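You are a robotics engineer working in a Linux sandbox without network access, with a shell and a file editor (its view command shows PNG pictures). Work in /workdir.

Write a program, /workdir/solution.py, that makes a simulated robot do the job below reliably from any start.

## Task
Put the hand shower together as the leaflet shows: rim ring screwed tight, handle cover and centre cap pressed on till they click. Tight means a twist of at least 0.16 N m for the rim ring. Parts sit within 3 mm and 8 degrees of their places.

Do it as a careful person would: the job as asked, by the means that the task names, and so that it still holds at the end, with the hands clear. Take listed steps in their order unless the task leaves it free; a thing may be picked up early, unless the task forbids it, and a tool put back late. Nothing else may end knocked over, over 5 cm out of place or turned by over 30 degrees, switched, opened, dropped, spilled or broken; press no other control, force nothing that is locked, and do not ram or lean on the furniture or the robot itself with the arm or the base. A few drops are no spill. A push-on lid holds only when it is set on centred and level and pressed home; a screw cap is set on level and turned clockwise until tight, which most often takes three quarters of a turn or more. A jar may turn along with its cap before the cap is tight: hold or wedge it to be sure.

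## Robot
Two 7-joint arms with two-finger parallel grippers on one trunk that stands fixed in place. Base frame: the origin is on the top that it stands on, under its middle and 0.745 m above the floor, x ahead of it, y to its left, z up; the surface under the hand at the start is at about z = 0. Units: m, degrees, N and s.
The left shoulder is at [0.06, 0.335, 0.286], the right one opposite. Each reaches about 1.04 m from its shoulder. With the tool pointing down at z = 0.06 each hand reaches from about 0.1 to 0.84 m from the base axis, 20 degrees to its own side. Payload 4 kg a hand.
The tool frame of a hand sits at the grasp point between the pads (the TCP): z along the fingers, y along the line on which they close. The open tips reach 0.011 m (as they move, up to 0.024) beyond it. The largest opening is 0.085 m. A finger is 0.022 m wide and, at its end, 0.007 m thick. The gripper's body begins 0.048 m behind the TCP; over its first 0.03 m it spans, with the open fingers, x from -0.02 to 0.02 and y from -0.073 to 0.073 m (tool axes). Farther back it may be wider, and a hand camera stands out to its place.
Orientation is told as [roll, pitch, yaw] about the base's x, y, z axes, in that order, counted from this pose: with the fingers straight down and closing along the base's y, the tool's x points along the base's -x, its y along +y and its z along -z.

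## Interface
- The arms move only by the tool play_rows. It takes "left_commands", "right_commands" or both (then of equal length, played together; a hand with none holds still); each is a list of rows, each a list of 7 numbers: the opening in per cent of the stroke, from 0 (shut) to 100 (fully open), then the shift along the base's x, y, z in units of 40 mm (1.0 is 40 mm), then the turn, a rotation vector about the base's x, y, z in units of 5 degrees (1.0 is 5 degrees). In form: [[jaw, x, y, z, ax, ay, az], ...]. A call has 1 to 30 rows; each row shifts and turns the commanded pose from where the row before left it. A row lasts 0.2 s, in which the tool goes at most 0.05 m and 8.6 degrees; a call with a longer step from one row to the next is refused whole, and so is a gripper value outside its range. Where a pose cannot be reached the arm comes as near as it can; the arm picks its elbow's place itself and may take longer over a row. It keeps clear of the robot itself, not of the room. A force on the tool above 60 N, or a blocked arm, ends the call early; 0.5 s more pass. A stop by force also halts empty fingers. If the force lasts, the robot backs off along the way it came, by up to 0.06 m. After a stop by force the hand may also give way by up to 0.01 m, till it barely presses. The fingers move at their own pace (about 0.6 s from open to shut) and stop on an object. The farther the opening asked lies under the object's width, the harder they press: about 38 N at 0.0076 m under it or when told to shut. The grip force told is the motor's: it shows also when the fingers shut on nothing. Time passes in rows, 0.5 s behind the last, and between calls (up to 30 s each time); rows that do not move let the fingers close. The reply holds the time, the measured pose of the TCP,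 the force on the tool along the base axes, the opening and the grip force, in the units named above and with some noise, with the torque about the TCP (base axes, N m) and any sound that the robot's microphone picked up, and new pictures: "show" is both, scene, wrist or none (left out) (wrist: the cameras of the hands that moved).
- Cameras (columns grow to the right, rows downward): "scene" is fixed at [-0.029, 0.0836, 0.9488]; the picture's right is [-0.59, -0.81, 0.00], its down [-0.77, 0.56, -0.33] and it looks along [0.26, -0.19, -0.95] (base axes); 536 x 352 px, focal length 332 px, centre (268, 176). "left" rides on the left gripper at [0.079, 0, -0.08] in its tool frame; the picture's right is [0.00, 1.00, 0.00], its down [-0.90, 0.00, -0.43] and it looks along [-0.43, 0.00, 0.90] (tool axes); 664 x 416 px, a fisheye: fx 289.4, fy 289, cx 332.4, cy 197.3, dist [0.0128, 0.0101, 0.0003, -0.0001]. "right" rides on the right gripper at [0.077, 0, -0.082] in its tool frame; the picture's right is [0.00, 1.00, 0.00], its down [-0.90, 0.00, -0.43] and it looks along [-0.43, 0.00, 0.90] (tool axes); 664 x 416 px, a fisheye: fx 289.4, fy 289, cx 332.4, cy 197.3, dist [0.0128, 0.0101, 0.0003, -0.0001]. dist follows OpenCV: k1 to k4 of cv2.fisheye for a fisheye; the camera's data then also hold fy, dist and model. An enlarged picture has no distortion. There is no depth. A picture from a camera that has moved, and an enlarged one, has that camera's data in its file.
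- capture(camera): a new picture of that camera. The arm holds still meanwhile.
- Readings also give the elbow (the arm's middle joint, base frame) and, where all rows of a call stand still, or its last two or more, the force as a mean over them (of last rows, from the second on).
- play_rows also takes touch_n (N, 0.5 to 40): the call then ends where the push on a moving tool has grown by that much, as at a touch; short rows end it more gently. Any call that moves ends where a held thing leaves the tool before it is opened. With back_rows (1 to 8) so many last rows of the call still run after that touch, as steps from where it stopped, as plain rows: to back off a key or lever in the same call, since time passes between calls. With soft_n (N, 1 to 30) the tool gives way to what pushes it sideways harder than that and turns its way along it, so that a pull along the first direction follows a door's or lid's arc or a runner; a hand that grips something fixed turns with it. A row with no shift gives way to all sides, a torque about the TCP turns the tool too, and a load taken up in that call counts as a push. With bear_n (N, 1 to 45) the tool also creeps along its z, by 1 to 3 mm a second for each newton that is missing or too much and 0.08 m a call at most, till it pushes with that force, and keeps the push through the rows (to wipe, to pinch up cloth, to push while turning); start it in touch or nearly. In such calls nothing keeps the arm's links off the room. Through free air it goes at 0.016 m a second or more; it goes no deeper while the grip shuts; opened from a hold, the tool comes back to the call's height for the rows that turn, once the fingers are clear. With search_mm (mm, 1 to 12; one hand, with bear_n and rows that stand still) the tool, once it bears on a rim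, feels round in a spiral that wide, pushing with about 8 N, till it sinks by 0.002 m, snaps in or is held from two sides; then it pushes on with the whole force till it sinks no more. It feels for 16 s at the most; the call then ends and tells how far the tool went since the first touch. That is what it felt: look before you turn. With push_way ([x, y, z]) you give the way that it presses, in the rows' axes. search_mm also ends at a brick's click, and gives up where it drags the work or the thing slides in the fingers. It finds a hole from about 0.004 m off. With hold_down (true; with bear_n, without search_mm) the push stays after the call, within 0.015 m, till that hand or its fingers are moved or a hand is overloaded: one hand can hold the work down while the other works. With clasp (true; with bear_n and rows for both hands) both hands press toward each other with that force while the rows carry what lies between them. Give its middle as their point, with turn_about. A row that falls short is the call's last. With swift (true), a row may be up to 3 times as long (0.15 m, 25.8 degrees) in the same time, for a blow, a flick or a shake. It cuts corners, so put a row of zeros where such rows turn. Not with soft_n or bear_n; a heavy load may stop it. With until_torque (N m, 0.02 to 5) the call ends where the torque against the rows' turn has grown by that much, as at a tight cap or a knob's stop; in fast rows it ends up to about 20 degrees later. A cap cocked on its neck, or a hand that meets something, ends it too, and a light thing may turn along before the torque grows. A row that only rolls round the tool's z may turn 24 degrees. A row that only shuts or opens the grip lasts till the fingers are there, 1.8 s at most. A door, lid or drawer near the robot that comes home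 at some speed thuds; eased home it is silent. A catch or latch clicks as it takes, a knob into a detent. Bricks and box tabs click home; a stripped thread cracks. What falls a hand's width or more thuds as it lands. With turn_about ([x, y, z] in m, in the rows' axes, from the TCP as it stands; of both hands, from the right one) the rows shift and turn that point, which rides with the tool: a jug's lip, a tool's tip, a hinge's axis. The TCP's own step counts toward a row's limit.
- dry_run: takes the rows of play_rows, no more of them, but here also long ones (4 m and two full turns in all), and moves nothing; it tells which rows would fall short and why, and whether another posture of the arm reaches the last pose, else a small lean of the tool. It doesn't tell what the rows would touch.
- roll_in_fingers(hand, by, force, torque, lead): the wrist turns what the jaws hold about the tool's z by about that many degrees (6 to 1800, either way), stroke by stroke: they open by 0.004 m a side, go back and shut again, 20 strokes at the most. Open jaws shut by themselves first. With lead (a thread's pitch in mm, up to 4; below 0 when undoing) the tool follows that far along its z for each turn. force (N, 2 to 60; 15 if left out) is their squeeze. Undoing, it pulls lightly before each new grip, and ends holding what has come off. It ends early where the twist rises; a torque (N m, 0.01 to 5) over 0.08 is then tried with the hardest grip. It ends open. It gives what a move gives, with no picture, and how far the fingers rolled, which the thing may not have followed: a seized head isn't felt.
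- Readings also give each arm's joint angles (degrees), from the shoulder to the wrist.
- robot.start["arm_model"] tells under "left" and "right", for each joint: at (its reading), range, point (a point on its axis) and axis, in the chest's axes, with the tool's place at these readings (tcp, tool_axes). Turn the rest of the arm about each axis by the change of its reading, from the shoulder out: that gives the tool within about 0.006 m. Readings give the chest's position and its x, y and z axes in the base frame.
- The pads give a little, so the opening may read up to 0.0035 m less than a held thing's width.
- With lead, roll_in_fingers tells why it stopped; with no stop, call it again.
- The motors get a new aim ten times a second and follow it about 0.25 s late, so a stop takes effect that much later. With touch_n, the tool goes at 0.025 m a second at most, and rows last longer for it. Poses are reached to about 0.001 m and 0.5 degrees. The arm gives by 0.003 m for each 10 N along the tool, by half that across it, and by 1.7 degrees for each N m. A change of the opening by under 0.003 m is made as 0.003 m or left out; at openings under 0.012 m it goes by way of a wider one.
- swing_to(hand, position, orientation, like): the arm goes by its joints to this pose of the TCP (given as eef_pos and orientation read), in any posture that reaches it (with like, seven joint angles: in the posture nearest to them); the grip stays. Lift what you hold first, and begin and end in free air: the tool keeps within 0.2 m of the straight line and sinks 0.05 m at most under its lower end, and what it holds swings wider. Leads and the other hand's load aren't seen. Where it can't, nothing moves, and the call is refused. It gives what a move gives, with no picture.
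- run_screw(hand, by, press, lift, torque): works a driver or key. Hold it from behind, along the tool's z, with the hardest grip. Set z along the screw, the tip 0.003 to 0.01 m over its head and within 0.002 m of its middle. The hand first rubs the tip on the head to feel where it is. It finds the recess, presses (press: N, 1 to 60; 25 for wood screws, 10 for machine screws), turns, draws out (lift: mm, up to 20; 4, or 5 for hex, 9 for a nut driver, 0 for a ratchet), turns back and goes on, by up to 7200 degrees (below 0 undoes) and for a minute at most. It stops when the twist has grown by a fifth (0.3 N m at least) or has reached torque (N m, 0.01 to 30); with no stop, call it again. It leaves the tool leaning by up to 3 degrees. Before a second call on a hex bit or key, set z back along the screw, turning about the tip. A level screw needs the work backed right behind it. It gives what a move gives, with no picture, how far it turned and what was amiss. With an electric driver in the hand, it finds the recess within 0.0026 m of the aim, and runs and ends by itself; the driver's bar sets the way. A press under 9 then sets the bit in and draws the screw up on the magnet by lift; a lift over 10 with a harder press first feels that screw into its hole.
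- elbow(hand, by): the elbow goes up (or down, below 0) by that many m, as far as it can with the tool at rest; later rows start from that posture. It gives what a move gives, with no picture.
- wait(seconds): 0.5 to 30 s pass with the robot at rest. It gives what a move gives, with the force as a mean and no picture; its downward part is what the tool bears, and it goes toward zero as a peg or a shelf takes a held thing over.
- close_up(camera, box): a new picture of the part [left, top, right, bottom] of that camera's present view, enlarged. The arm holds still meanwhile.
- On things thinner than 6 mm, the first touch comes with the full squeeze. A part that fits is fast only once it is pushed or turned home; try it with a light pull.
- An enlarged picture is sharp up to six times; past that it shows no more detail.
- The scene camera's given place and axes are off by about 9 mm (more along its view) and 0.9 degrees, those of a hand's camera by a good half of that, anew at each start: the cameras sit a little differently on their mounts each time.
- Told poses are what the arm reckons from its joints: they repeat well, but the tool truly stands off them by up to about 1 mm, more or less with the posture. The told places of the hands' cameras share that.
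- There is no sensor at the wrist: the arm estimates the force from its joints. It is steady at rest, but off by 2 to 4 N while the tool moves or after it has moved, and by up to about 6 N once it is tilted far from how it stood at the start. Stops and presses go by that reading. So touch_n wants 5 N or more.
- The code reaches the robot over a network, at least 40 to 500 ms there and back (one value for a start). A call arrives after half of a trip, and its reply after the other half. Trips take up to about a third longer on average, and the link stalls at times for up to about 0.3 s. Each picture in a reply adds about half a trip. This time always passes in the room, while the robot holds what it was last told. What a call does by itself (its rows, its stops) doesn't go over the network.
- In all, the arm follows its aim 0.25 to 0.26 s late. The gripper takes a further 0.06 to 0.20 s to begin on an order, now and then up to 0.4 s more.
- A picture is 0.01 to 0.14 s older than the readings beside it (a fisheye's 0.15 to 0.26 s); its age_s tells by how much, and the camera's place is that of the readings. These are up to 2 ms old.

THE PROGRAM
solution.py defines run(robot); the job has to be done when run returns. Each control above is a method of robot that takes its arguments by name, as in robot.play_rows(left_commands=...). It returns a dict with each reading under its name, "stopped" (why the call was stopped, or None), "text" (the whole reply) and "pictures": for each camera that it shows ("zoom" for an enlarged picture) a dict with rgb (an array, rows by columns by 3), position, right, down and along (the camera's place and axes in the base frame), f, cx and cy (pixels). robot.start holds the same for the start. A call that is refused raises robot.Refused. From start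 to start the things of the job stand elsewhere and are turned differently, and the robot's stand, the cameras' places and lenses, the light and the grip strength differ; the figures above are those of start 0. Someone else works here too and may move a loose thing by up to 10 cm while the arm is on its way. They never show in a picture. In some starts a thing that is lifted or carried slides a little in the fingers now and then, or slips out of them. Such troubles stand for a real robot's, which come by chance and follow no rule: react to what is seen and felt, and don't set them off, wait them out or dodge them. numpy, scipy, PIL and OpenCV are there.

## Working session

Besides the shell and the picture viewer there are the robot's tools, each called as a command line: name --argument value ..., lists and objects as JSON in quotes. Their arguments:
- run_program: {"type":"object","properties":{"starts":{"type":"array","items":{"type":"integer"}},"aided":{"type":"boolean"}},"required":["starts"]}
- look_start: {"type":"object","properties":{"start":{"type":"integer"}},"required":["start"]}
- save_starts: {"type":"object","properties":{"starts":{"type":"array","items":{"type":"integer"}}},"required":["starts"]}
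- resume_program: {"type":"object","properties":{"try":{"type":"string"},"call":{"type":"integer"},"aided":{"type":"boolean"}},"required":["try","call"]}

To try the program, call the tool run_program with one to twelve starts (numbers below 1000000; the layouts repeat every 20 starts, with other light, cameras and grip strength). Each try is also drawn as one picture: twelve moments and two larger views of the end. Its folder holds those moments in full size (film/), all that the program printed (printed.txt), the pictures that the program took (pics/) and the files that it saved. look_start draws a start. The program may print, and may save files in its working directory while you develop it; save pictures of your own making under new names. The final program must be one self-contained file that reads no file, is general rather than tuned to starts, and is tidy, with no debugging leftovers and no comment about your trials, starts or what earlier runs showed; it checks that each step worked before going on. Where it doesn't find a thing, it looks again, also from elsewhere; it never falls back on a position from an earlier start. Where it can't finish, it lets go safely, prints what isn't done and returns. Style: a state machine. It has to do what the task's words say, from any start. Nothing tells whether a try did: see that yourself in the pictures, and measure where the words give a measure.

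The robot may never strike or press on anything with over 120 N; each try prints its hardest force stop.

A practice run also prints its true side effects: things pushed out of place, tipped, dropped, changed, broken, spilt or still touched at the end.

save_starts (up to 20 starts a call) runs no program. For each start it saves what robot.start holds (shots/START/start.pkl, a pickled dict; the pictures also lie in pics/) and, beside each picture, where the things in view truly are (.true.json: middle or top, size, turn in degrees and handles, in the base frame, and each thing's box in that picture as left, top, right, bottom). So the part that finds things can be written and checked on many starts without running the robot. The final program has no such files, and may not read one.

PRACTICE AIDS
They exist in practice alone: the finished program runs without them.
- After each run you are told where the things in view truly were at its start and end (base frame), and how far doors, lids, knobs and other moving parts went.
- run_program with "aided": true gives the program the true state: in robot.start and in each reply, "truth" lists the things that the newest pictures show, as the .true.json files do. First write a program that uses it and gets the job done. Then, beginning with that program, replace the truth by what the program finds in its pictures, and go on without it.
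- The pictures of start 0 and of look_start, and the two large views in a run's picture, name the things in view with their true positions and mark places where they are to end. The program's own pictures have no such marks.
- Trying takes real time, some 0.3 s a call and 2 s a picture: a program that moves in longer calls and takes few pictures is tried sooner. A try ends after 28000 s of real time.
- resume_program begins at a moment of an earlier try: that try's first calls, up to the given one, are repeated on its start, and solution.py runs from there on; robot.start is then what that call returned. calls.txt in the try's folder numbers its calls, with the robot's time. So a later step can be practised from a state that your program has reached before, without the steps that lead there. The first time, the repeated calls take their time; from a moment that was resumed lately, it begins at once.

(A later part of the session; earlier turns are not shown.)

```bash
cd /workdir; cat src/50_hand.py src/60_plan.py
```

```text
# ---------------------------------------------------------------- the hands

STROKE = 85.3 * MM
REACH = (0.243, 0.715)
ELBOW_ROOM = 0.172
WRIST = 0.334       # from the fingertips to the wrist
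HIGH_Z = 0.36
TRAVEL_Z = 0.105
CLEAR_Z = 0.07
TOUCH = 6.0         # N
TIGHT = 0.4         # N m
PITCH = 2.0         # mm


def tip_length(gap):
    """How far the fingertips reach beyond the TCP at this opening."""
    return np.sqrt(0.0571 ** 2 - (gap / 2 - 0.0049) ** 2) - 0.0322


class Hand:
    """One arm with the tool pointing down, or leaning. Its `tool` frame has x toward the camera and z up."""

    def __init__(self, robot, side):
        self.robot, self.side = robot, side
        self.sign = 1.0 if side == 'left' else -1.0
        self.shoulder = np.array([0.06, 0.335 * self.sign])
        self.jaw, self.lean = 100.0, UPRIGHT
        self.snapped = False
        self.parked = False
        self.mount, self.tint = None, None
        self.read(robot.start)
        self.resync()
        self.lens = Picture(robot.start['pictures'][side])
        self.eye = self.tool.local(self.lens.place)
        self.eye_axes = self.tool.turn.inv().as_matrix() @ self.lens.axes

    def read(self, reply):
        self.text = reply['text']
        self.place = np.array(reply[self.side + '_eef_pos'], float)
        told = Rotation.from_euler('xyz', reply[self.side + '_orientation'], degrees=True)
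        self.turn = told * about_z(180.0)
        self.tool = Pose(self.place, self.turn)
        self.push = reply[self.side + '_contact_force'][2]
        self.gap = reply[self.side + '_finger_gap']
        self.snapped = self.snapped or bool(re.search(r'heard:.*(snap|click)', self.text))

    def resync(self):
        self.aim, self.aim_turn = self.place.copy(), self.turn

    @property
    def heading(self):
        return self.tool.yaw

    @property
    def tips(self):
        return self.place[2] - tip_length(self.gap)

    def span(self, xy):
        return float(np.linalg.norm(xy[:2] - self.shoulder))

    def azimuth(self, xy):
        return bearing(xy[:2] - self.shoulder)

    def roll(self, xy, heading):
        """The wrist's turn from its middle, where the camera points away from the shoulder."""
        return wrap(heading - self.azimuth(xy))

    def within(self, xy, near=REACH[0], far=REACH[1]):
        """The nearest place that lies in this band around the shoulder."""
        return self.shoulder + np.clip(self.span(xy), near, far) * way(self.azimuth(xy))

    def aloof(self, xy):
        """The nearest place where the hand can turn without meeting the other arm."""
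        other = self.shoulder * [1.0, -1.0]
        return other + max(np.linalg.norm(xy[:2] - other), ELBOW_ROOM) * way(bearing(xy[:2] - other))

    def play(self, poses, **options):
        """Runs through (place, turn) poses, one a row. Returns why it ended early, or None."""
        for first in range(0, len(poses), 30):
            start, rows = self.aim.copy(), []
            for place, turn in poses[first:first + 30]:
                spin = (turn * self.aim_turn.inv()).as_rotvec(degrees=True)
                rows.append([float(x) for x in (self.jaw, *((place - self.aim) / 0.04), *(spin / 5.0))])
                self.aim, self.aim_turn = np.array(place, float), turn
            reply = self.robot.play_rows(**{self.side + '_commands': rows}, **options)
            self.read(reply)
            line = self.aim - start
            if "lies on the row's line" in self.text and np.linalg.norm(line) > 0:
                line /= np.linalg.norm(line)
                self.aim = start + line * ((self.place - start) @ line)
                return reply['stopped']
            if reply['stopped'] or 'out of reach' in self.text:
                self.resync()
                return reply['stopped'] or 'out of reach'
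        return None

    def move(self, xy=None, z=None, heading=None, gap=None, lean=None, step=0.035, rest=0, **options):
        """A straight move that bends round the shoulders; the wrist turns the way that keeps it off its limit."""
        goal = at(self.aim if xy is None else xy, self.aim[2] if z is None else z)
        if gap is not None:
            self.jaw = float(np.clip(100.0 * gap / STROKE, 0.0, 100.0))
        if lean is not None:
            self.lean = lean
        angles = self.aim_turn.as_euler('ZYX', degrees=True)
        now, leaning = angles[0], angles[:0:-1]
        swing, tip = 0.0, self.lean - leaning
        if heading is not None:
            swing = (wrap(self.azimuth(goal) - self.azimuth(self.aim))
                     + self.roll(goal, heading) - self.roll(self.aim, now))
        nearest = min(self.span(self.aim), self.span(goal), REACH[0] + 0.02)
        route = [(*self.aim, 0.0)]
        for share in np.linspace(0.0, 1.0, 60):
            place = self.aim + (goal - self.aim) * share
            bent = self.within(place, nearest, np.inf)
            route.append((*(bent if heading is None else self.aloof(bent)), place[2], share))
        route = np.array(route + [(*goal, 1.0)])
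        legs = np.diff(route, axis=0)
        rows = np.maximum(np.linalg.norm(legs[:, :3], axis=1) / step, legs[:, 3] * (abs(swing) + np.abs(tip).sum()) / 8.3)
        marks = np.cumsum(np.append(0.0, rows + 1e-9))
        stops = interp1d(marks, route, axis=0)(np.linspace(0.0, marks[-1], 1 + int(max(1, np.ceil(marks[-1] - 1e-3))))[1:])
        poses = [(stop[:3], about_z(now + swing * stop[3], leaning + tip * stop[3])) for stop in stops]
        return self.play(poses + poses[-1:] * rest, **options)

    def arrive(self, xy, z):
        """A short move, repeated with the remaining miss added until the hand is over the place."""
        stop = self.move(xy, z, step=0.012, rest=1)
        for _ in range(4):
            miss = xy - self.place[:2]
            if stop or np.linalg.norm(miss) < 0.25 * MM:
                break
            stop = self.move(self.aim[:2] + miss, rest=1)
        return stop

    def lower(self, z, step=1.5 * MM, force=TOUCH):
        """Goes down to this height, or till it touches. Returns whether it touched."""
        return bool(self.move(z=z, step=step, touch_n=force))

    def grip(self, gap):
        return self.move(gap=gap, rest=3)

    def screw(self, degrees):
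        """Turns what lies between the fingers along the ring's thread. Returns how far they rolled."""
        self.read(self.robot.roll_in_fingers(hand=self.side, by=degrees, force=25.0, torque=TIGHT * (1 + (degrees < 0)),
                                             lead=float(np.copysign(PITCH, degrees))))
        self.resync()
        self.jaw = min(100.0, 100.0 * self.gap / STROKE) * (degrees > 0)
        return abs(float(re.search(r'fingers rolled: (-?[\d.]+)', self.text).group(1)))

    def swing(self, xy, heading):
        """Goes by the joints to a high pose, with the elbow up and in the arm's own plane."""
        span, rise, upper, fore = self.span(xy), HIGH_Z + 0.0235, 0.4208, 0.3143
        far = np.hypot(span, rise)
        elbow = np.degrees(np.arccos(np.clip((far ** 2 - upper ** 2 - fore ** 2) / (2 * upper * fore), -1, 1)))
        lean = np.degrees(np.arctan2(span, rise)
                          - np.arccos(np.clip((far ** 2 + upper ** 2 - fore ** 2) / (2 * upper * far), -1, 1)))
        like = (-self.sign * self.azimuth(xy), lean, 0.0, elbow, 0.0, 180.0 - lean - elbow,
                -self.sign * self.roll(xy, heading))
        self.read(self.robot.swing_to(hand=self.side, position=[float(x) for x in at(xy, HIGH_Z)],
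                                      orientation=[0.0, 0.0, float(wrap(heading + 180.0))],
                                      like=[float(q) for q in like]))
        self.aim, self.aim_turn, self.lean = at(xy, HIGH_Z), about_z(heading), UPRIGHT
        if np.linalg.norm(self.place - self.aim) > 4 * MM:
            self.resync()
        self.parked = False

    def park(self):
        if not self.parked:
            self.move(self.within(self.aim, far=0.6), HIGH_Z)
            outward = 50.0 * self.sign
            self.swing(self.shoulder + 0.32 * way(outward), outward)
            self.parked = True

    def view(self, centre=None, radius=None):
        """A picture of the whole view, or an enlarged one of a ball in the room."""
        if centre is None:
            return Picture(self.robot.capture(camera=self.side)['pictures'][self.side], self.mount, self.tint)
        lens = self.lens
        lens.told_place, lens.told_axes = self.tool.carry(self.eye), self.turn.as_matrix() @ self.eye_axes
        lens.correct(self.mount)
        middle = lens.project(centre)
        half = max(lens.f * np.arctan(radius / np.linalg.norm(centre - lens.place)), 40.0)
        size = np.array(lens.rgb.shape[1::-1])
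        low = np.clip(middle - half, 0, size - 60)
        high = np.clip(middle + half, low + 60, size)
        reply = self.robot.close_up(camera=self.side, box=[int(x) for x in (*low, *high)])
        return Picture(reply['pictures']['zoom'], self.mount, self.tint)


# ---------------------------------------------------------------- choosing grasps

LEVEL = 4.0     # a part that slopes more than this is laid flat before it is put in
STEEP = 50.0    # and one that slopes more than this is turned upright on the way


def stones(pose, start, end, radius, top):
    """Upright round obstacles as rows of (x, y, radius, top), along a line (mm) in the pose's frame."""
    count = 1 + int(np.hypot(*np.subtract(end, start)) / max(radius / 2, 4))
    return [(*pose.xy(*place), radius * MM, top * MM) for place in np.linspace(start, end, count)]


def fixtures(board, ringed, stand):
    """The body with its pegs, the seal's stand, the cradle, the board's edge, the leaflet and the robot's columns."""
    body = Pose.flat(board.xy(*CUP_ON_BOARD), 0.0, board.yaw)
    posts = [(body, (0, 0), 30.3, 50 if ringed else 36), (body, (0, 0), 27.2, 46), (body, (0, 0), 4.5, 55)]
    posts += [(board, STAND_ON_BOARD, 28.7, 22)] * stand
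    posts += [(body, (u, side * v), 4.5, 29) for u, v in ((-21.5, 28), (21.5, 28), (143, 19)) for side in (-1, 1)]
    posts += [(board, (u, v), 3, 20) for u in (181, 248.6) for v in (54.5, 75.5)]
    posts += [(Pose.flat((0.0, 0.0), 0.0), place, 55, 1000) for place in ((0, 0), (60, 335), (60, -335))]
    found = [stone for pose, place, radius, top in posts for stone in stones(pose, place, place, radius, top)]
    found += stones(body, (30, 0), (140, 0), 14, 37)
    for side in (-1, 1):
        found += stones(board, (-280, 115 * side), (280, 115 * side), 10, 12)
        found += stones(board, (280 * side, -115), (280 * side, 115), 10, 12)
    for height in range(20, 280, 30):
        found += stones(board, (-215, 162 + height / 2), (215, 162 + height / 2), 25, height + 15)
    return found


def half_height(kind, turn):
    """How far a part that is turned like this reaches above and below its middle."""
    x, y, z = np.abs(turn.as_matrix()[2]) * kind.size * MM / 2
    return z + (x + y if kind.long else np.hypot(x, y))


def footprint(kind, pose):
    length, width, _ = kind.size
    half = (length - width) / 2
    return stones(pose, (-half, 0), (half, 0), width / 2 + 2 * kind.long, (pose.centre[2] + half_height(kind, pose.turn)) / MM)


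def room_at(points, obstacles):
    """The least level distance from any of the points to an obstacle that rises above it."""
    distances = cdist(points[:, :2], obstacles[:, :2]) - obstacles[:, 2]
    return distances[points[:, 2:] < obstacles[:, 3]].min(initial=np.inf)


@lru_cache(maxsize=None)
def hand_points(inner, outer):
    """Points under the fingers, the gripper's body, its camera and the wrist, counted from the fingertips."""
    tiers = [(-11, 11, inner, outer + 7, 0), (-12, 12, inner, outer + 15, 7), (-20, 20, inner, outer + 33, 27),
             (-20, 20, 0, 73, 66), (0, 105, 0, 40, 73), (-40, 40, 0, 50, 100)]
    tiers += [(-50, 50, 0, 50, height) for height in range(150, 400, 60)]
    points = []
    for back, front, near, far, height in tiers:
        xs, ys = (np.linspace(a, b, 2 + int((b - a) / (6 + height / 5))) for a, b in ((back, front), (near, far)))
        points += [(x, side * y, height) for x, y, side in product(xs, ys, (-1, 1))]
    return np.array(points) * MM


@dataclass
class Grasp:
    """Where the fingertips go, and how the hand stands."""
    xy: np.ndarray
    heading: float
    tips: float
    width: float
    cost: float = 0.0
    lean: tuple = UPRIGHT
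    hand: Hand = None

    @property
    def opening(self):
        return self.width + (6.5 if self.lean[0] else 11.5 if self.width < 10 * MM else 9) * MM

    @property
    def frame(self):
        return Pose(at(self.xy, self.tips), about_z(self.heading, self.lean))

    @property
    def place(self):
        """Where the TCP goes."""
        return self.frame.carry(np.array([0.0, 0.0, tip_length(self.width)]))

    def crowding(self, obstacles):
        points = hand_points(round(self.width / 2 / MM + 1.5), round(self.opening / 2 / MM))
        return crowding(room_at(self.frame.carry(points), obstacles))

    def strain(self, hand):
        wrist = self.frame.carry(np.array([0.0, 0.0, WRIST]))
        if self.lean == UPRIGHT or hand.span(self.place) < REACH[0]:
            return strain(hand, self.place, self.heading)
        return strain(hand, wrist, self.heading) + (hand.roll(wrist, self.heading) / 45) ** 2


def wall_grasps(pose, on_stand):
    """The ways to pinch the seal's wall: high up if it slopes, and leaning where the stand's spigot fills it."""
    found, top = [], pose.centre[2] + SEAL_WALL_RADIUS * np.sin(np.radians(pose.tilt))
    for angle, side in product(range(0, 360, 15), (-1, 1)):
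        wall = pose.carry(at(SEAL_WALL_RADIUS * way(angle), 0.0))
        along = pose.turn.apply(at(way(angle - 90 * side), 0.0))
        grasp = Grasp(wall[:2], bearing(along), max(wall[2] - SEAL.depth * MM, STAND_TOP * on_stand), SEAL_WALL)
        if pose.tilt > LEVEL:
            grasp.cost = (top - wall[2]) / MM / (0.3 if on_stand else 3.0) + (along[2] / 0.3) ** 2
        elif on_stand:
            grasp.xy = wall[:2] - 0.9 * MM * way(bearing(wall - pose.centre))
            grasp.tips, grasp.lean = STAND_TOP - 2 * MM, (-35.0 * side, 0.0)
        found.append(grasp)
    return found


def long_grasps(kind, pose):
    """The ways to take a long part across its length."""
    axis = pose.turn.apply([MM, 0.0, 0.0])
    across = np.abs(pose.turn.inv().apply(at(way(pose.yaw + 90), 0.0))) @ kind.size * MM
    width = kind.size[1] * MM if kind is CARTRIDGE else across
    return [Grasp(pose.centre[:2] + shift * axis[:2], pose.yaw + turn,
                  pose.centre[2] + shift * axis[2] + (higher - kind.depth) * MM, width, (shift / 10) ** 2 + higher)
            for turn, shift, higher in product((0, 180), range(-28, 29, 7), (0, 2.5 if kind is CARTRIDGE else 5.8))]


def round_grasps(kind, pose):
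    """The ways to take a round part across a diameter that is about level; a steep one, also higher up."""
    radius, thickness, tilt = kind.size[0] * MM / 2, kind.size[2] * MM, np.radians(pose.tilt)
    downhill = bearing(pose.up) if pose.tilt > LEVEL else 0.0
    uphill = at(-np.cos(tilt) * way(downhill), np.sin(tilt))
    lean = (0.0, 20.0) if pose.tilt > 135 else UPRIGHT
    found = []
    for skew, share in product(range(0, 360, 10), (0.0, 0.25, 0.5) if 30 < pose.tilt < 150 else (0.0,)):
        slope = np.arcsin(np.sin(tilt) * abs(np.sin(np.radians(skew))))
        if slope < np.radians(22):
            place = pose.centre + (share * radius - 3 * MM * (10 < pose.tilt <= 30)) * uphill
            tips = place[2] - radius * np.sin(slope) - max(kind.depth, 3.0 * (pose.tilt > 10)) * MM
            width = 2 * radius * np.cos(slope) * np.sqrt(1 - (0.6 * share) ** 2) + thickness * np.sin(slope) / 2
            cost = (np.degrees(slope) / 5) ** 2 + 16 * share + 40 * (STEEP < pose.tilt <= 135 and 90 < skew < 270)
            found.append(Grasp(place[:2], downhill + skew, tips + 3 * MM * (lean != UPRIGHT), width, cost, lean))
    if thickness > 10 * MM and pose.tilt <= 30:
        found += [replace(grasp, tips=grasp.tips + 5.8 * MM, cost=grasp.cost + 6) for grasp in found]
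    return found


def righting(held):
    """The hand's lean at which a part that it holds in this pose is left to settle upright."""
    x, y, z = held.up
    if abs(y) > max(abs(x), 0.7):
        return float(np.copysign(45.0, y)), 0.0
    slope = (bearing((z, x)) + 120.0) % 360.0 - 120.0
    return 0.0, float(np.clip(np.copysign(25.0, slope) - slope, -60.0, 25.0))


def strain(hand, xy, heading):
    """How awkward a pose is for the arm; infinite where it is out of reach."""
    span, roll = hand.span(xy), abs(hand.roll(xy, heading))
    if not REACH[0] <= span <= REACH[1] or roll > 160:
        return np.inf
    cramped = max(0.27 - span, span - 0.68, np.linalg.norm(hand.aloof(xy) - xy[:2]))
    return (cramped / 0.015) ** 2 + (roll / 90) ** 2 + (max(roll - 120, 0.0) / 10) ** 2


def crowding(room):
    return (max(7 * MM - room, 0.0) / (2 * MM)) ** 2 + (30.0 if room < 0 else 0.0)
```

```bash
cd /workdir; cat src/20_picture.py src/30_fit.py
```

```text
# ---------------------------------------------------------------- pictures

BOARD_COLOUR = np.array([0.315, 0.355, 0.330])


def ramp(value, low, high):
    return np.clip((value - low) / (high - low), 0.0, 1.0)


def shade_of(rgb, name):
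    """One aspect of a white-balanced picture, as an image with one or more channels."""
    r, g, b = np.moveaxis(rgb, -1, 0)
    total = r + g + b + 12.0
    red, green, blue = (r - g) / total, (g - (r + b) / 2) / total, (b - r) / total
    channels = {
        'any': lambda: [np.log(total), 4 * red, 4 * blue],
        'light': lambda: [np.log(total)],
        'grey': lambda: [ramp(np.abs(green) + np.abs(red) / 2, 0.045, 0.015)],
        'board': lambda: [ramp(green, 0.008, 0.023) * ramp(red, 0.03, 0.01)],
        'orange': lambda: [ramp(red, 0.08, 0.19)],
        'red': lambda: [ramp(red, 0.12, 0.30)],
        'green': lambda: [ramp(green, 0.07, 0.14)],
        'blue': lambda: [ramp(blue - 2 * green, 0.10, 0.26)],
        'sky': lambda: [ramp(blue, 0.025, 0.10) * ramp(green, -0.03, -0.005)],
    }[name]()
    return np.stack(channels, axis=-1).astype(np.float32)


def blurred(image, sigma):
    return cv2.GaussianBlur(image, (0, 0), sigma).reshape(image.shape)


def sample(image, pixels):
    """The image's channels at these (column, row) places; the border continues outward."""
    rows, columns = pixels[..., 1], pixels[..., 0]
    return np.stack([map_coordinates(image[..., c], [rows, columns], order=1, mode='nearest')
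                     for c in range(image.shape[2])], axis=-1)


def edge_field(shade, sigma, signed):
    """Per pixel a vector up to 1 long: down the slope if signed, else at twice the slope's angle."""
    down, right = np.gradient(blurred(shade, sigma) * sigma, axis=(0, 1))
    power = (right ** 2 + down ** 2).sum(axis=2, keepdims=True)
    if signed:
        return -np.concatenate([right, down], axis=2) / np.sqrt(power + 0.06 ** 2)
    parts = [(right ** 2 - down ** 2).sum(axis=2), (2 * right * down).sum(axis=2)]
    return np.stack(parts, axis=-1) / (power + 0.025 ** 2)


class Picture:
    """A picture with its camera. `mount` corrects the told place and axes, `tint` the colours."""

    def __init__(self, data, mount=None, tint=None):
        self.rgb = np.asarray(data['rgb'])
        self.f, self.fy = data['f'], data.get('fy') or data['f']
        self.cx, self.cy = data['cx'], data['cy']
        self.dist = data['dist'] if data.get('model') == 'fisheye' else None
        self.told_place = np.array(data['position'], float)
        self.told_axes = np.array([data['right'], data['down'], data['along']], float).T
        self.tint = np.ones(3) if tint is None else tint
        self.shades = {}
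        self.correct(mount)

    def correct(self, mount):
        mount = np.zeros(6) if mount is None else mount
        self.place = self.told_place + self.told_axes @ mount[:3]
        self.axes = self.told_axes @ Rotation.from_rotvec(mount[3:]).as_matrix()

    def tinted(self, tint):
        other = copy(self)
        other.tint, other.shades = np.array(tint, float), {}
        return other

    def project(self, points):
        x, y, z = np.moveaxis((points - self.place) @ self.axes, -1, 0)
        if self.dist is None:
            scale = 1.0 / np.maximum(z, 1e-6)
        else:
            radius = np.hypot(x, y) + 1e-12
            angle = np.arctan2(radius, z)
            scale = angle * (1 + sum(k * angle ** (2 * i + 2) for i, k in enumerate(self.dist))) / radius
        return np.stack([self.cx + self.f * x * scale, self.cy + self.fy * y * scale], axis=-1)

    def shows(self, pixels):
        return ((pixels >= 1) & (pixels <= np.array(self.rgb.shape[1::-1]) - 2)).all(axis=-1)

    def scale(self, point):
        """Pixels per metre, across the line of sight, at this point."""
        ends = self.project(np.array([point, point + MM * self.axes[:, 0]]))
        return float(np.linalg.norm(ends[1] - ends[0])) / MM

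    def colours(self, points):
        return sample(self.rgb.astype(np.float32), self.project(points)) * self.tint

    def shade(self, name):
        if name not in self.shades:
            self.shades[name] = shade_of(blurred(self.rgb.astype(np.float32), 0.8) * self.tint, name)
        return self.shades[name]


# ---------------------------------------------------------------- fitting shapes to pictures

@dataclass(frozen=True)
class Pose:
    centre: np.ndarray
    turn: Rotation

    @staticmethod
    def flat(xy, z, yaw=0.0):
        return Pose(at(xy, z), about_z(yaw))

    @property
    def yaw(self):
        return bearing(self.turn.apply([1.0, 0.0, 0.0]))

    @property
    def up(self):
        return self.turn.apply([0.0, 0.0, 1.0])

    @property
    def tilt(self):
        return float(np.degrees(np.arccos(np.clip(self.up[2], -1.0, 1.0))))

    def carry(self, points):
        return self.centre + points @ self.turn.as_matrix().T

    def local(self, points):
        return (points - self.centre) @ self.turn.as_matrix()

    def xy(self, u, v):
        return self.carry(np.array([u, v, 0.0]) * MM)[:2]

    def nudged(self, change, frame):
        """Shifted by change[:3] and turned by change[3:] (degrees), both in the axes of `frame`."""
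        return Pose(self.centre + frame.apply(change[:3]),
                    Rotation.from_rotvec(frame.apply(change[3:]), degrees=True) * self.turn)


@dataclass(frozen=True)
class Circle:
    """A level circle (mm). With `side` 1 or -1, only the half toward or away from the camera."""
    radius: float
    height: float
    shade: str = 'any'
    side: int = 0
    inward: bool = False

    def trace(self, eye):
        angles = np.linspace(0.0, 2 * np.pi, int(np.clip(4 * self.radius, 32, 90)), endpoint=False)
        out = np.stack([np.cos(angles), np.sin(angles), 0 * angles], axis=1)
        points = (self.radius * out + [0.0, 0.0, self.height]) * MM
        sight = eye - points
        facing = (out * sight).sum(axis=1) / np.linalg.norm(sight, axis=1)
        keep = self.side * facing >= 0.05 * abs(self.side)
        return points[keep], np.cross([0.0, 0.0, -1.0 if self.inward else 1.0], out[keep])


@dataclass(frozen=True)
class Line:
    """A straight edge (mm); its shade falls toward its right."""
    start: tuple
    end: tuple
    shade: str = 'any'
    count: int = 30

    def trace(self, eye):
        points = np.linspace(self.start, self.end, self.count) * MM
        return points, np.tile((points[-1] - points[0]) / np.linalg.norm(points[-1] - points[0]), (self.count, 1))


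@dataclass(frozen=True)
class Outline:
    """The silhouette of the convex body with these corners (mm)."""
    corners: np.ndarray
    shade: str
    count: int = 140

    def trace(self, eye):
        corners = self.corners * MM
        back = eye / np.linalg.norm(eye)
        right = np.cross([0.3, 0.9, 0.1], back)
        right /= np.linalg.norm(right)
        rays = corners - eye
        flat = rays @ np.stack([right, np.cross(back, right)], axis=1) / -(rays @ back)[:, None]
        order = ConvexHull(flat).vertices
        loop = np.append(order, order[0])
        run = np.append(0.0, np.cumsum(np.linalg.norm(np.diff(flat[loop], axis=0), axis=1)))
        stops = (np.arange(self.count) + 0.5) / self.count * run[-1]
        side = np.searchsorted(run, stops) - 1
        along = np.diff(corners[loop], axis=0)[side]
        share = (stops - run[side]) / np.diff(run)[side]
        return corners[loop][side] + share[:, None] * along, along / np.linalg.norm(along, axis=1, keepdims=True)


def drum(radius, low, high, axis=2):
    """Corners (mm) of a cylinder along the given axis."""
    angles = np.linspace(0.0, 2 * np.pi, 48, endpoint=False)
    ends = [np.stack([radius * np.cos(angles), radius * np.sin(angles), 0 * angles + h], axis=1) for h in (low, high)]
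    return np.roll(np.vstack(ends), axis - 2, axis=1)


def traced(picture, edge, pose):
    """An edge's points in the shape's frame, their pixels, and its outward normals in the picture."""
    points, tangents = edge.trace(pose.local(picture.place))
    pixels = picture.project(pose.carry(points))
    step = picture.project(pose.carry(points + 1e-5 * tangents)) - pixels
    normals = np.stack([-step[:, 1], step[:, 0]], axis=1) / (np.linalg.norm(step, axis=1, keepdims=True) + 1e-12)
    return points, pixels, normals


def keyed(normals, shade):
    """The normals in the form of that shade's edge field."""
    if shade != 'any':
        return normals
    return np.stack([normals[:, 0] ** 2 - normals[:, 1] ** 2, 2 * normals.prod(axis=1)], axis=1)


def sweep(pictures, shape, poses, reach, pitch):
    """The pose that lies best on the pictures' edges, among `poses` shifted over a level grid (mm)."""
    ticks = np.arange(-round(reach / pitch), round(reach / pitch) + 1) * pitch * MM
    shifts = np.stack([*np.meshgrid(ticks, ticks), np.zeros((len(ticks), len(ticks)))], axis=-1).reshape(-1, 3)
    score = np.zeros((len(poses), len(shifts)))
    for picture in pictures:
        sigma = float(np.clip(0.7 * pitch * MM * picture.scale(poses[0].centre), 1.0, 20.0))
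        fields = {name: edge_field(picture.shade(name), sigma, name != 'any') for name in {e.shade for e in shape}}
        limit = np.array(picture.rgb.shape[1::-1]) - 1
        for (index, pose), edge in product(enumerate(poses), shape):
            points, _, normals = traced(picture, edge, pose)
            pixels = picture.project(pose.carry(points[::2])[None] + shifts[:, None])
            column, row = np.moveaxis(np.clip(np.rint(pixels), 0, limit).astype(int), -1, 0)
            agreement = (fields[edge.shade][row, column] * keyed(normals[::2], edge.shade)).sum(axis=2)
            score[index] += (agreement * picture.shows(pixels)).sum(axis=1)
    index, shift = np.unravel_index(score.argmax(), score.shape)
    return Pose(poses[index].centre + shifts[shift], poses[index].turn)


@dataclass
class Match:
    """Points of a shape, and the edges of one picture that were found across from them."""
    picture: Picture
    points: np.ndarray
    normals: np.ndarray
    targets: np.ndarray
    weights: np.ndarray
    scale: float

    def misses(self, pose):
        pixels = self.picture.project(pose.carry(self.points))
        return ((pixels - self.targets) * self.normals).sum(axis=1) / self.scale


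def match(picture, shape, pose, reach):
    scale = float(np.clip(picture.scale(pose.centre), 0.1 / MM, 30 / MM))
    sigma = max(0.8, 0.15 * MM * scale)
    steps = np.arange(-np.ceil(2 * reach * scale) - 2, np.ceil(2 * reach * scale) + 3) / 2
    smooth = {name: blurred(picture.shade(name), sigma) for name in {e.shade for e in shape}}
    found = []
    for edge in shape:
        points, pixels, normals = traced(picture, edge, pose)
        profile = sample(smooth[edge.shade], pixels[:, None] + steps[None, :, None] * normals[:, None])
        slope = np.gradient(profile, axis=1) * 2 * np.hypot(sigma, 1.5)
        strength = np.linalg.norm(slope, axis=2) if edge.shade == 'any' else np.maximum(-slope[..., 0], 0.0)
        peaked = (strength[:, 1:-1] >= strength[:, :-2]) & (strength[:, 1:-1] > strength[:, 2:])
        merit = peaked * np.sqrt(strength[:, 1:-1]) * np.exp(-0.5 * (steps[1:-1] / (0.8 * reach * scale)) ** 2)
        index, rows = merit.argmax(axis=1) + 1, np.arange(len(points))
        before, peak, after = (strength[rows, index + k] for k in (-1, 0, 1))
        offset = steps[index] + np.clip(0.25 * (after - before) / (2 * peak - before - after + 1e-9), -0.5, 0.5)
        weights = ramp(peak, 0.012, 0.05) * (merit.max(axis=1) > 0) * picture.shows(pixels)
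        found.append((points, normals, pixels + offset[:, None] * normals, weights))
    return Match(picture, *(np.concatenate(column) for column in zip(*found)), scale)


@dataclass
class Sighting:
    pose: Pose
    support: float
    matches: list


def settle(pictures, shape, start, spread, reaches=(1.2, 0.7, 0.5), frame=Rotation.identity()):
    """Fits the pose to the edges. `spread` (mm and degrees) is how far each of its six parts may give."""
    spread = np.array(spread, float) * [MM, MM, MM, 1.0, 1.0, 1.0]
    free = spread > 0
    give = np.zeros(free.sum())

    def posed(values):
        change = np.zeros(6)
        change[free] = values * spread[free]
        return start.nudged(change, frame)

    for reach in reaches:
        matches = [match(picture, shape, posed(give), reach * MM) for picture in pictures]

        def misfit(values):
            pose = posed(values)
            return np.concatenate([m.misses(pose) * m.weights / (0.3 * reach * MM) for m in matches] + [values])

        give = least_squares(misfit, give, loss='cauchy', max_nfev=15).x
    pose = posed(give)
    close = [m.weights * (np.abs(m.misses(pose)) < max(0.35 * MM, 0.8 / m.scale)) for m in matches]
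    return Sighting(pose, float(np.concatenate(close).mean()), matches)


def along_sight(picture, pose, distances):
    """The pose moved nearer and farther (mm) along the camera's line of sight."""
    sight = (pose.centre - picture.place) / np.linalg.norm(pose.centre - picture.place)
    return [Pose(pose.centre + sight * distance * MM, pose.turn) for distance in distances]


def bundle(pictures, shape, pose):
    """The camera's mount and the shape's level place that agree best with all pictures."""
    matches = []
    for picture in pictures:
        rough = sweep([picture], shape, along_sight(picture, pose, range(-15, 16, 3)), 20, 0.8)
        rough = sweep([picture], shape, along_sight(picture, rough, range(-3, 4)), 1.2, 0.2)
        matches += settle([picture], shape, rough, (2, 2, 2, 0, 0, 0), (0.5, 0.4)).matches

    def misfit(values):
        for picture in pictures:
            picture.correct(values[:6])
        placed = Pose(pose.centre + at(values[6:], 0.0), pose.turn)
        return np.concatenate([m.misses(placed) * m.weights / MM for m in matches]
                              + [values[:3] / (4 * MM), values[3:6] / np.radians(0.5)])

    values = least_squares(misfit, np.zeros(8), loss='soft_l1', x_scale=MM).x
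    misfit(values)
    return values[:6], settle(pictures, shape, Pose(pose.centre + at(values[6:], 0.0), pose.turn), (1, 1, 0, 0, 0, 0), (0.5,))
```

```bash
cd /workdir; cat src/40_things.py src/90_dev.py; cat ed.py lg.sh rl.py
```

```text
# ---------------------------------------------------------------- the things (mm)

def disc_patch(inner, outer, height):
    angles = np.linspace(0.0, 2 * np.pi, 24, endpoint=False)
    return np.array([[r * np.cos(a), r * np.sin(a), height] for r in np.linspace(inner, outer, 4) for a in angles]) * MM


def bar_patch(length, width, height):
    return np.array([[u, v, height] for u in np.linspace(-length, length, 24) for v in np.linspace(-width, width, 5)]) * MM


def slab(length, profile):
    return np.array([[u, side * v, z] for u in (-length, length) for side in (-1, 1) for v, z in profile], float)


@dataclass(frozen=True, eq=False)
class Kind:
    """A thing: how it looks, how it is held and where it belongs. Heights are those of its middle."""
    name: str
    shape: tuple            # its edges
    patch: np.ndarray       # points of its top ...
    shade: str              # ... which have this shade
    sure: float = 0.0       # the share of its edges that a good fit finds
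    size: tuple = (0, 0, 0)
    depth: float = 0.0      # how far below its middle the fingertips go
    entry: float = 0.0      # the height at which it can first meet the body
    entered: float = 0.0    # below this it has found its way in
    seat: float = 0.0
    probe: float = 0.0      # the opening at which the fingertips feel its top
    shaded: tuple = ()      # its edges in the shadow of the hand, where they differ

    @property
    def long(self):
        return self.size[0] > self.size[1]


BOARD = Kind('board', (Outline(slab(290, [(125, -0.1), (125, 0)]), 'board'),), bar_patch(270, 110, 0), 'board')
CARTRIDGE = Kind(
    'bead cartridge',
    (Outline(drum(8.45, 32, 39.3, axis=0), 'orange', 60), Outline(drum(8.45, -39.3, -32, axis=0), 'orange', 60),
     Outline(drum(7.5, -39.3, 39.3, axis=0), 'orange', 40)),
    bar_patch(37, 4, 7), 'orange', sure=0.45, size=(79, 17, 17), depth=4.0, entry=44.0, entered=29.0, seat=24.5)
COVER = Kind(
    'handle cover', (Outline(slab(40, [(12.7, 3.5), (11.7, 6), (9.7, 7)]), 'sky'),),
    bar_patch(36, 8, 7), 'sky', sure=0.7, size=(81, 26, 14), depth=4.0, entry=42.5, entered=33.0, seat=30.0)
WHEEL = Kind(
    'swirl wheel',
    (Outline(drum(23, -4, 3.6), 'blue'), Circle(21, 4, 'light', inward=True), Circle(4.8, 4, 'light', inward=True)),
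    disc_patch(7, 20, 3), 'blue', sure=0.6, size=(46, 46, 8), depth=1.2, entry=58.5, entered=51.0, seat=22.0, probe=12.5)
SPREADER = Kind(
    'spreader plate',
    (Outline(drum(23.05, -3.6, 4), 'green'), Circle(23.1, 4, side=1), Circle(4.7, 3.8, 'light', inward=True)),
    disc_patch(7, 21, 4), 'green', sure=0.7, size=(46, 46, 8), depth=1.2, entry=58.5, entered=51.0, seat=30.0, probe=12.5)
NOZZLE = Kind(
    'nozzle plate', (Circle(22.95, 6), Circle(21.25, 6), Circle(7.25, 6), Circle(4.5, 5, 'light', inward=True)),
    disc_patch(7, 20, 6), 'grey', sure=0.7, size=(46, 46, 12), depth=3.0, entry=60.5, entered=53.0, seat=40.0, probe=16.0)
SEAL = Kind(
    'rim seal', (Outline(drum(30, -1, 1.4), 'red'), Circle(27, 0.5, 'red', inward=True)),
    disc_patch(28.2, 28.8, 1.5), 'orange', sure=0.6, size=(59, 59, 4), depth=2.3, entry=50.0, entered=51.0, seat=34.0)
RING = Kind(
    'rim ring', (Circle(20.8, 6.3), Circle(28.3, 6.5), Circle(29.75, 4.3), Circle(29.8, -6.5, side=1)),
    disc_patch(22.5, 27, 6.5), 'grey', sure=0.65, size=(60, 60, 13), depth=3.0, entry=52.5, entered=49.0, seat=43.0, probe=43.0)
CAP = Kind(
    'centre cap', (Circle(9.05, 4.1, 'light'), Circle(9.1, -5.8, side=1)),
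    disc_patch(1, 6, 5), 'grey', sure=0.8, size=(18, 18, 12), depth=3.0, entry=60.5, entered=56.0, seat=53.0,
    shaded=(Circle(9.05, 4.1), Circle(9.1, -5.8, side=1)))
PARTS = (CARTRIDGE, COVER, WHEEL, SPREADER, NOZZLE, SEAL, RING, CAP)

# The body's frame lies in the middle of the cup's rim, with the board's axes.
BOARD_TOP, RIM_TOP, WALL_TOP, STAND_TOP = 12 * MM, 44 * MM, 22 * MM, 22 * MM
CUP_ON_BOARD, STAND_ON_BOARD, CHANNEL_ON_BODY = (-35, -20), (-225, -45), (96.3, 0)
SEAL_WALL_RADIUS, SEAL_WALL = 27.1 * MM, 4.5 * MM
POST = (Circle(4.03, 8.8, 'light'), Circle(2.85, 10.5))
OPEN_CUP = POST + (Circle(23.9, -1.2, 'light', inward=True), Circle(24.8, 0), Circle(26, 0),
                   Circle(26.85, -1.4, side=-1), Circle(30, -12, side=1))
RINGED_CUP = POST + (Circle(20.8, 5.3), Circle(28.3, 5.5), Circle(29.75, 3.3))
CHANNEL = (tuple(Line((-36, v, 0), (36, v, 0)) for v in (-12.9, -9.8, 9.8, 12.9))
           + tuple(Line((u, v - 0.9, 0), (u, v + 0.9, 0), count=8) for u in (-40.8, 40.8) for v in (-11.35, 11.35)))


def likeness(picture, kind, pose):
    """How well the patch of a thing at this pose has its shade, from 0 to 1."""
    return float(sample(picture.shade(kind.shade), picture.project(pose.carry(kind.patch))).mean())


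class Plan(Picture):
    """A level plane as seen from straight above, pieced together from pictures; later ones lie on top."""

    def __init__(self, pictures, frame, half, pitch):
        self.frame, self.pitch = frame, pitch
        self.middle = np.rint(np.array(half) / pitch)
        columns, rows = np.meshgrid(*(np.arange(2 * n + 1) for n in self.middle))
        self.points = frame.carry(np.stack([columns - self.middle[0], self.middle[1] - rows, 0 * rows], axis=-1) * pitch)
        self.place = frame.centre + [0.0, 0.0, 1000.0]
        self.rgb = np.zeros(self.points.shape, np.float32)
        self.tint, self.shades = np.ones(3), {}
        for picture in pictures:
            shown = picture.shows(picture.project(self.points))
            self.rgb[shown] = picture.colours(self.points[shown])

    def project(self, points):
        return self.middle + self.frame.local(points)[..., :2] * [1.0, -1.0] / self.pitch

    def gather(self, image, pixels, values):
        """At each place, the mean of the image times the values, at these pixels counted from the middle."""
        offsets = np.rint(pixels - self.middle).astype(int)
        size = np.abs(offsets).max()
        total = 0.0
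        for channel in range(image.shape[2]):
            kernel = np.zeros((2 * size + 1, 2 * size + 1), np.float32)
            np.add.at(kernel, (offsets[:, 1] + size, offsets[:, 0] + size), values[:, channel])
            total += cv2.filter2D(image[..., channel].astype(np.float32), -1, kernel, borderType=cv2.BORDER_CONSTANT)
        return total / len(pixels)

    def blot(self, kind, allowed):
        """The middle of the largest patch of a thing's shade, however the thing lies. None if there is none."""
        shade = self.shade(kind.shade)[..., 0] * allowed
        mass = blurred(shade, 0.4 * kind.size[0] * MM / self.pitch)
        peak = self.points[np.unravel_index(mass.argmax(), mass.shape)]
        weights = shade * (np.linalg.norm(self.points - peak, axis=2) < 0.65 * kind.size[0] * MM)
        if weights.sum() * (self.pitch / MM) ** 2 < 0.35 * kind.size[0] * kind.size[2]:
            return None
        return np.tensordot(weights, self.points, 2)[:2] / weights.sum()

    def search(self, kind, yaws, allowed=True, count=3):
        """The likeliest places of a thing, best first, as (score, xy, yaw)."""
        fields = {name: edge_field(self.shade(name), 1.3, name != 'any') for name in {e.shade for e in kind.shape}}
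        maps = []
        for yaw in yaws:
            pose = Pose.flat(self.frame.centre, self.frame.centre[2], yaw)
            edges = []
            for edge in kind.shape:
                _, pixels, normals = traced(self, edge, pose)
                if len(pixels):
                    edges.append(self.gather(fields[edge.shade], pixels, keyed(normals, edge.shade)))
            patch = self.gather(self.shade(kind.shade), self.project(pose.carry(kind.patch)), np.ones((len(kind.patch), 1)))
            maps.append(np.maximum(np.mean(edges, axis=0), 0.0) * patch * allowed)
        score, turned = np.max(maps, axis=0), np.argmax(maps, axis=0)
        found = []
        for _ in range(count):
            place = np.unravel_index(score.argmax(), score.shape)
            found.append((float(score[place]), self.points[place][:2], float(yaws[turned[place]])))
            score[np.linalg.norm(self.points - self.points[place], axis=2) < 25 * MM] = 0.0
        return found


def turned(pose, angles, axis=(0.0, 0.0, 1.0)):
    return [Pose(pose.centre, Rotation.from_rotvec(np.multiply(axis, a), degrees=True) * pose.turn) for a in angles]


def fit_flat(picture, kind, guess, reach=18):
    """Fits a thing that lies level at the guessed height."""
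    rough = sweep([picture], kind.shape, turned(guess, range(-12, 13, 3) if kind.long else [0]), reach, 1.0)
    rough = sweep([picture], kind.shape, turned(rough, range(-2, 3) if kind.long else [0]), 3, 0.3)
    return settle([picture], kind.shape, rough, (2, 2, 0, 0, 0, 3 if kind.long else 0), (0.8, 0.5))


def fit_tilted(pictures, kind, guess):
    """Fits a thing at any height and slope, from pictures taken from different places."""
    if kind.long:
        slopes = [Pose(guess.centre, about_z(guess.yaw + turn, (roll, pitch))) for turn, pitch, roll
                  in product(range(-12, 13, 6), range(-36, 37, 12), (0,) if kind is CARTRIDGE else (0, -40, 40))]
    else:
        slopes = [guess] + [pose for tilt in range(15, 91, 15) for a in np.linspace(0, 360, 6 + tilt // 5, endpoint=False)
                            for pose in turned(guess, [tilt], at(way(a), 0.0))]
    poses = [pose for slope in slopes for pose in along_sight(pictures[0], slope, range(-42, 19, 6))]
    rough = sweep(pictures, kind.shape, poses, 12, 2.0)
    spread = (5, 5, 5, 20 * (kind is COVER), 15, 8) if kind.long else (5, 5, 5, 15, 15, 0)
    return settle(pictures, kind.shape, rough, spread, (3, 2, 1.2, 0.8, 0.5), rough.turn)


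# ======== development hooks
import pickle as _pk
_LOG=open('log.txt','w'); _N=[0]; _J=[None]; _T={}; _CLK=[0]; _CALLS=[0]
def _log(*a): print(f'[{_CALLS[0]} {_CLK[0]:.0f}s]',*a,file=_LOG,flush=True)
def _mm(v,d=1): return np.round(np.asarray(v)*1000,d).tolist()
class _Robot:
    def __init__(s,r): s._r=r; s.start=r.start; s.Refused=r.Refused
    def __getattr__(s,n):
        f=getattr(s._r,n)
        def g(**k):
            r=f(**k); _CALLS[0]+=1; _CLK[0]=r.get('clock',_CLK[0])
            for t in r.get('truth') or []: _T[t['name']]=t
            extra=[l for l in r['text'].split('\n') if not re.match(r'(clock|left_|right_|chest|picture|scene|left|right|zoom|truth|stops so far)',l) and l.strip()]
            if n not in('capture','close_up') and (extra or r['stopped']): _log('   ',n,{a:b for a,b in k.items() if 'commands' not in a and a not in('like',)},'->',' | '.join(extra)[:330])
            return r
        return g
_settle=settle
def settle(pictures,shape,start,*a,**k):
    s=_settle(pictures,shape,start,*a,**k); _LAST.append((pictures,shape,s)); return s
_LAST=[]
def _dump(tag):
    seen={}
    for pictures,shape,s in _LAST:
        for p in pictures: seen[id(p)]=(p,shape,s)
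    for p,shape,s in seen.values():
        if type(p) is not Picture: continue
        im=np.ascontiguousarray(p.rgb[...,::-1].copy())
        for e in shape:
            for q in traced(p,e,s.pose)[1]:
                if abs(q).max()<1e4: cv2.circle(im,(int(q[0]*8),int(q[1]*8)),7,(0,255,255),-1,cv2.LINE_AA,3)
        _N[0]+=1; cv2.imwrite(f'o{_N[0]:03d}_{tag}.jpg',im)
        _pk.dump(dict(rgb=cv2.imencode('.png',p.rgb)[1],f=p.f,fy=p.fy,cx=p.cx,cy=p.cy,dist=p.dist,place=p.place,axes=p.axes,tint=p.tint,centre=s.pose.centre,quat=s.pose.turn.as_quat(),truth=dict(_T),tool=(_J[0].hand.place,_J[0].hand.turn.as_quat(),_J[0].hand.gap)),open(f'o{_N[0]:03d}_{tag}.pkl','wb')) if KEEP else None
    for pictures,shape,s in _LAST[-3:]:
        _log(f'      fit {tag} o{_N[0]:03d} c={_mm(s.pose.centre)} tilt={s.pose.tilt:.1f} yaw={s.pose.yaw:.1f} sup={s.support:.2f}')
    _LAST.clear()
def _truth(k):
    t=_T.get(k.name); return '' if not t else f"TRUE {_mm(t.get('centre',[0,0,0]),0)} tilt {t['tilt']} yaw {t['yaw']}"
def _hook(name):
    f=getattr(Job,name)
    def g(s,*a,**k):
        _J[0]=s; kind=s.todo[0] if s.todo else CAP; r=None
        try:
            r=f(s,*a,**k); return r
        except Exception as e:
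            r=f'!! {e}'; raise
        finally:
            if name=='calibrate': del _LAST[:-1]
            _dump(name+'_'+kind.name.split()[0]+kind.name.split()[1][0]); h=s.hand; x=''
            if name=='calibrate' and h.mount is not None: x=f'mount {_mm(h.mount[:3])} {np.round(np.degrees(h.mount[3:]),2).tolist()}'
            if name=='approach' and s.grasp: x=f'grasp {s.grasp.hand.side} hd {s.grasp.heading:.0f} tips {s.grasp.tips*1000:.1f} cost {s.grasp.cost:.1f}'
            if name in('pick','measure_held') and s.held: x=f'held {_mm(s.held.centre)} tilt {s.held.tilt:.1f} yaw {s.held.yaw:.1f}'
            if name=='survey': x=str({k.name[:6]:_mm(p.centre[:2],0) for k,p in s.lying.items()})
            if name=='feel_top' and isinstance(r,float): r=round(r*1000,1)
            if name=='find_seat' and s.body: x=f'seat {_mm(s.seat.centre)}'
            _log(f"{name} {kind.name} -> {getattr(r,'name',r) if not isinstance(r,Pose) else 'pose'} | {h.side[0]} {_mm(h.place)} hd {h.heading:.0f} gap {h.gap*1000:.1f} {x} {_truth(kind)}")
    setattr(Job,name,g)
for _n in [s.name.lower() for s in State]+['calibrate','confirm','find_seat','measure_held','feel_top']:
    if _n!='align': _hook(_n)
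_lower=Hand.lower
def _lw(s,z,*a):
    p=s.place.copy(); r=_lower(s,z,*a); j=_J[0]
    _log(f'      lower from {_mm(p)} to {z*1000:.1f}: touch={r} at {_mm(s.place)} tips {s.tips*1000:.1f}'+(f' part z {(s.place[2]+j.held.centre[2])*1000:.1f}' if j and j.held else '')); return r
Hand.lower=_lw
KEEP=False
_VIEWS=[]
_view=Hand.view
def _vw(s,*a):
    p=_view(s,*a); _VIEWS.append(p); del _VIEWS[:-6]; return p
Hand.view=_vw
def _ser(p): return dict(rgb=cv2.imencode('.png',p.rgb)[1],f=p.f,fy=p.fy,cx=p.cx,cy=p.cy,dist=p.dist,place=p.place,axes=p.axes,tint=p.tint)
def _ps(p): return None if p is None else (p.centre,p.turn.as_quat())
def _save(tag,s,**k):
    _N[0]+=1; _pk.dump(dict(kind=s.kind.name,pics=[_ser(p) for p in _VIEWS],truth=dict(_T),body=_ps(s.body),todo=[k.name for k in s.todo],lying={k.name:_ps(p) for k,p in s.lying.items()},**k),open(f'd{_N[0]:03d}_{tag}.pkl','wb')); return _N[0]
class _Skip(Exception): pass
_inspect=Job.inspect
def _insp(s,guess):
    _VIEWS.clear(); r=_inspect(s,guess); k=s.kind; t=_T.get(k.name)
    if not(s.handled or len(_VIEWS)>1): return r
    n=_save('inspect',s,guess=_ps(guess),result=_ps(r))
    if not t: return r
    c=np.array(t['centre']); tilt=t['tilt'] if k is not CARTRIDGE else (r.tilt if r else 0)
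    if k is SEAL: tilt=min(tilt,180-tilt)
    near=np.linalg.norm((c-guess.centre)[:2])<.035
    ok=(r is None and not near) or (r is not None and np.linalg.norm(r.centre-c)<.004 and abs(r.tilt-tilt)<10)
    _log(f"  INSPECT d{n:03d} {k.name} {'ok' if ok else 'WRONG'} views {len(_VIEWS)} got {r and _mm(r.centre)} {r and round(r.tilt)} true {_mm(c,0)} {t['tilt']} body {_mm(s.body.local(c)[:2],0)}")
    if ok or not ASSIST: return r
    if not near: return None
    if tilt>120 and k is not CAP:
        if k in(COVER,RING): raise _Skip()
        tilt=180-tilt
    if k.long: ps=[Pose(c,about_z(t['yaw'],(ro,pi))) for ro in ((0,) if k is CARTRIDGE else range(-120,121,10)) for pi in range(-60,61,5)]; ps=[p for p in ps if k is CARTRIDGE or abs(p.tilt-tilt)<6]
    else: ps=[turned(Pose.flat(c,c[2]),[tilt],at(way(a),0.))[0] for a in range(0,360,10)]
    shape=(Outline(drum(k.size[0]/2,-k.size[2]/2,k.size[2]/2-1),'grey'),) if k.shade=='grey' else k.shape
    return sweep(_VIEWS[-2:],shape,ps,1,1.)
Job.inspect=_insp
_survey=Job.survey
def _sv(s):
    _VIEWS.clear()
    try: r=_survey(s)
    except Trouble: r=None
    k=s.kind; t=_T.get(k.name)
    if s.handled and t:
        del _VIEWS[:max(0,[i for i,p in enumerate(_VIEWS) if p.dist is not None][-1])]; del _VIEWS[1:]
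        n=_save('survey',s); c=np.array(t['centre']); g=s.lying.get(k)
        ok=g is not None and np.linalg.norm((g.centre-c)[:2])<.015
        _log(f"  SURVEY d{n:03d} {k.name} {'ok' if ok else 'WRONG'} got {g and _mm(g.centre[:2],0)} yaw {g and round(g.yaw)} true {_mm(c,0)} tilt {t['tilt']} yaw {t['yaw']}")
        if not ok and ASSIST: s.lying[k]=Pose.flat(c,.025,t['yaw']); return State.APPROACH
    if r is None: raise Trouble('it is not in view')
    return r
Job.survey=_sv
_align=Job.align; _DROPS={}; _RNG=[None]
def _al(s):
    k,h,g=s.kind,s.hand,_RNG[0]
    if _DROPS.get(k,0)>=DROPS or g.random()<.15: return _align(s)
    _DROPS[k]=_DROPS.get(k,0)+1; x=g.random(); d=way(g.uniform(0,360))
    others=[p.centre[:2] for p in s.lying.values()]+[s.board.xy(*STAND_ON_BOARD)]
    if x<.5: target=s.body.xy(0,0)+way(g.uniform(0,360))*np.sqrt(g.random())*(.032+k.size[1]*.0005)
    elif x<.7: target=s.body.xy(g.uniform(40,150),g.uniform(-25,25))
    else: target=others[g.integers(len(others))]+way(g.uniform(0,360))*np.sqrt(g.random())*(.022+k.size[1]*.0005)
    target=h.within(target-h.turn.apply(s.held.centre)[:2],.29,.67); hd=h.azimuth(target)+g.uniform(-60,60)*(k is not SEAL)
    s.go(target-.035*d,TRAVEL_Z,hd); h.move(target+.035*d,gap=h.gap+.004); h.grip(0.); h.grip(0.)
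    t=_T.get(k.name); _log(f'  DROP {k.name} at body {_mm(s.body.local(at(target,0))[:2],0)}')
    s.confirm_hold(); return _align(s)
Job.align=_al
def run(robot):
    _RNG[0]=np.random.default_rng(int(robot.start['pictures']['scene']['rgb'].sum())+SEED)
    j=Job(_Robot(robot)); j.todo=j.todo[FIRST:]; j.run()
def _run(s):
    state=State.FIND_BOARD
    while s.todo:
        s.visits+=1; skip=False
        try: state=getattr(s,state.name.lower())()
        except (Trouble,s.robot.Refused) as e: _log('TROUBLE',s.kind.name,e); s.troubles+=1; state=State.RECOVER
        except _Skip: skip=True
        if s.todo and (skip or s.troubles>9 or s.visits>80):
            t=_T.get(s.kind.name); print('SKIPPED',s.kind.name,'flipped' if skip else ''); _log('SKIPPED',s.kind.name)
            for step in (s.get_clear,s.put_down):
                with suppress(Trouble,s.robot.Refused): step()
            s.lying.pop(s.kind,None)
            if s.kind in(WHEEL,SPREADER,NOZZLE): s.todo=[s.kind]
            state=s.next_part()
    s.finish()
DROPS=0; ASSIST=False; FIRST=0; SEED=0
#MODE
if DROPS: Job.run=_run
def sub(p,a,b,n=1):
    s=open(p).read(); assert s.count(a)>=1,(p,a); assert n!=1 or s.count(a)==1,(p,a,s.count(a)); open(p,'w').write(s.replace(a,b))
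def between(p,a,b,new):
    s=open(p).read(); i=s.index(a); j=s.index(b,i) if b else len(s); open(p,'w').write(s[:i]+new+s[j:])
C,I,F,T,H,P,J,D=['/workdir/src/'+n+'.py' for n in '10_core 20_picture 30_fit 40_things 50_hand 60_plan 70_job 90_dev'.split()]
#!/bin/sh
# lg.sh run_start pattern [width]
grep -vE "^\[[0-9]+ [0-9]+s\] +(fit|lower|play_rows|swing_to|roll_in)" runs/$1/log.txt | sed -E 's/\.0([],])/\1/g; s/, /,/g; s/bead cartridge/CART/; s/handle cover/COVER/; s/swirl wheel/WHEEL/; s/spreader plate/SPR/; s/nozzle plate/NOZ/; s/rim seal/SEAL/; s/rim ring/RING/; s/centre cap/CAP/' | grep -E "$2" | cut -c1-${3:-190}
"load pictures of a run with the mount/tint that the program had"
from op import *
import json,re,os
def mounts(run):
    m={}
    for l in open(f'runs/{run}/log.txt'):
        x=re.match(r'\[.*?\] calibrate .*\| (\w) .*mount (\[.*?\]) (\[.*?\])',l)
        if x: m[x[1]]=np.r_[np.array(eval(x[2]))*MM,np.radians(eval(x[3]))]
    return m
def raw(f):
    j=json.load(open(f[:-4]+'.json')); j['rgb']=cv2.imread(f)[...,::-1]; return j
def events(run,pattern):
    "(match, picture files of the calls since the previous state line)"
    calls=open(f'runs/{run}/calls.txt').read().split('\n'); pics=sorted(glob.glob(f'runs/{run}/pics/*.png'))[3:]
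    nums=[int(c.split()[0]) for c in calls if re.search('capture|close_up',c)]
    assert len(nums)==len(pics),(len(nums),len(pics))
    by=dict(zip(nums,pics)); last=0
    for l in open(f'runs/{run}/log.txt'):
        x=re.match(r'\[(\d+) \d+s\] (\w+) ',l)
        if not x: continue
        n=int(x[1]); m=re.search(pattern,l)
        if m: yield m,[by[k] for k in range(last+1,n+1) if k in by]
        last=n
def tint_of(run,side):
    for m,fs in events(run,r'\] calibrate .*\| '+side+r' (\[.*?\])'):
        p=Picture(raw(fs[-4])); c=np.array(eval(m[1]))*MM; c[2]=RIM_TOP
        b=np.median(p.colours(c+disc_patch(42,60,-32)),axis=0); return BOARD_COLOUR/(b/b.sum())
```

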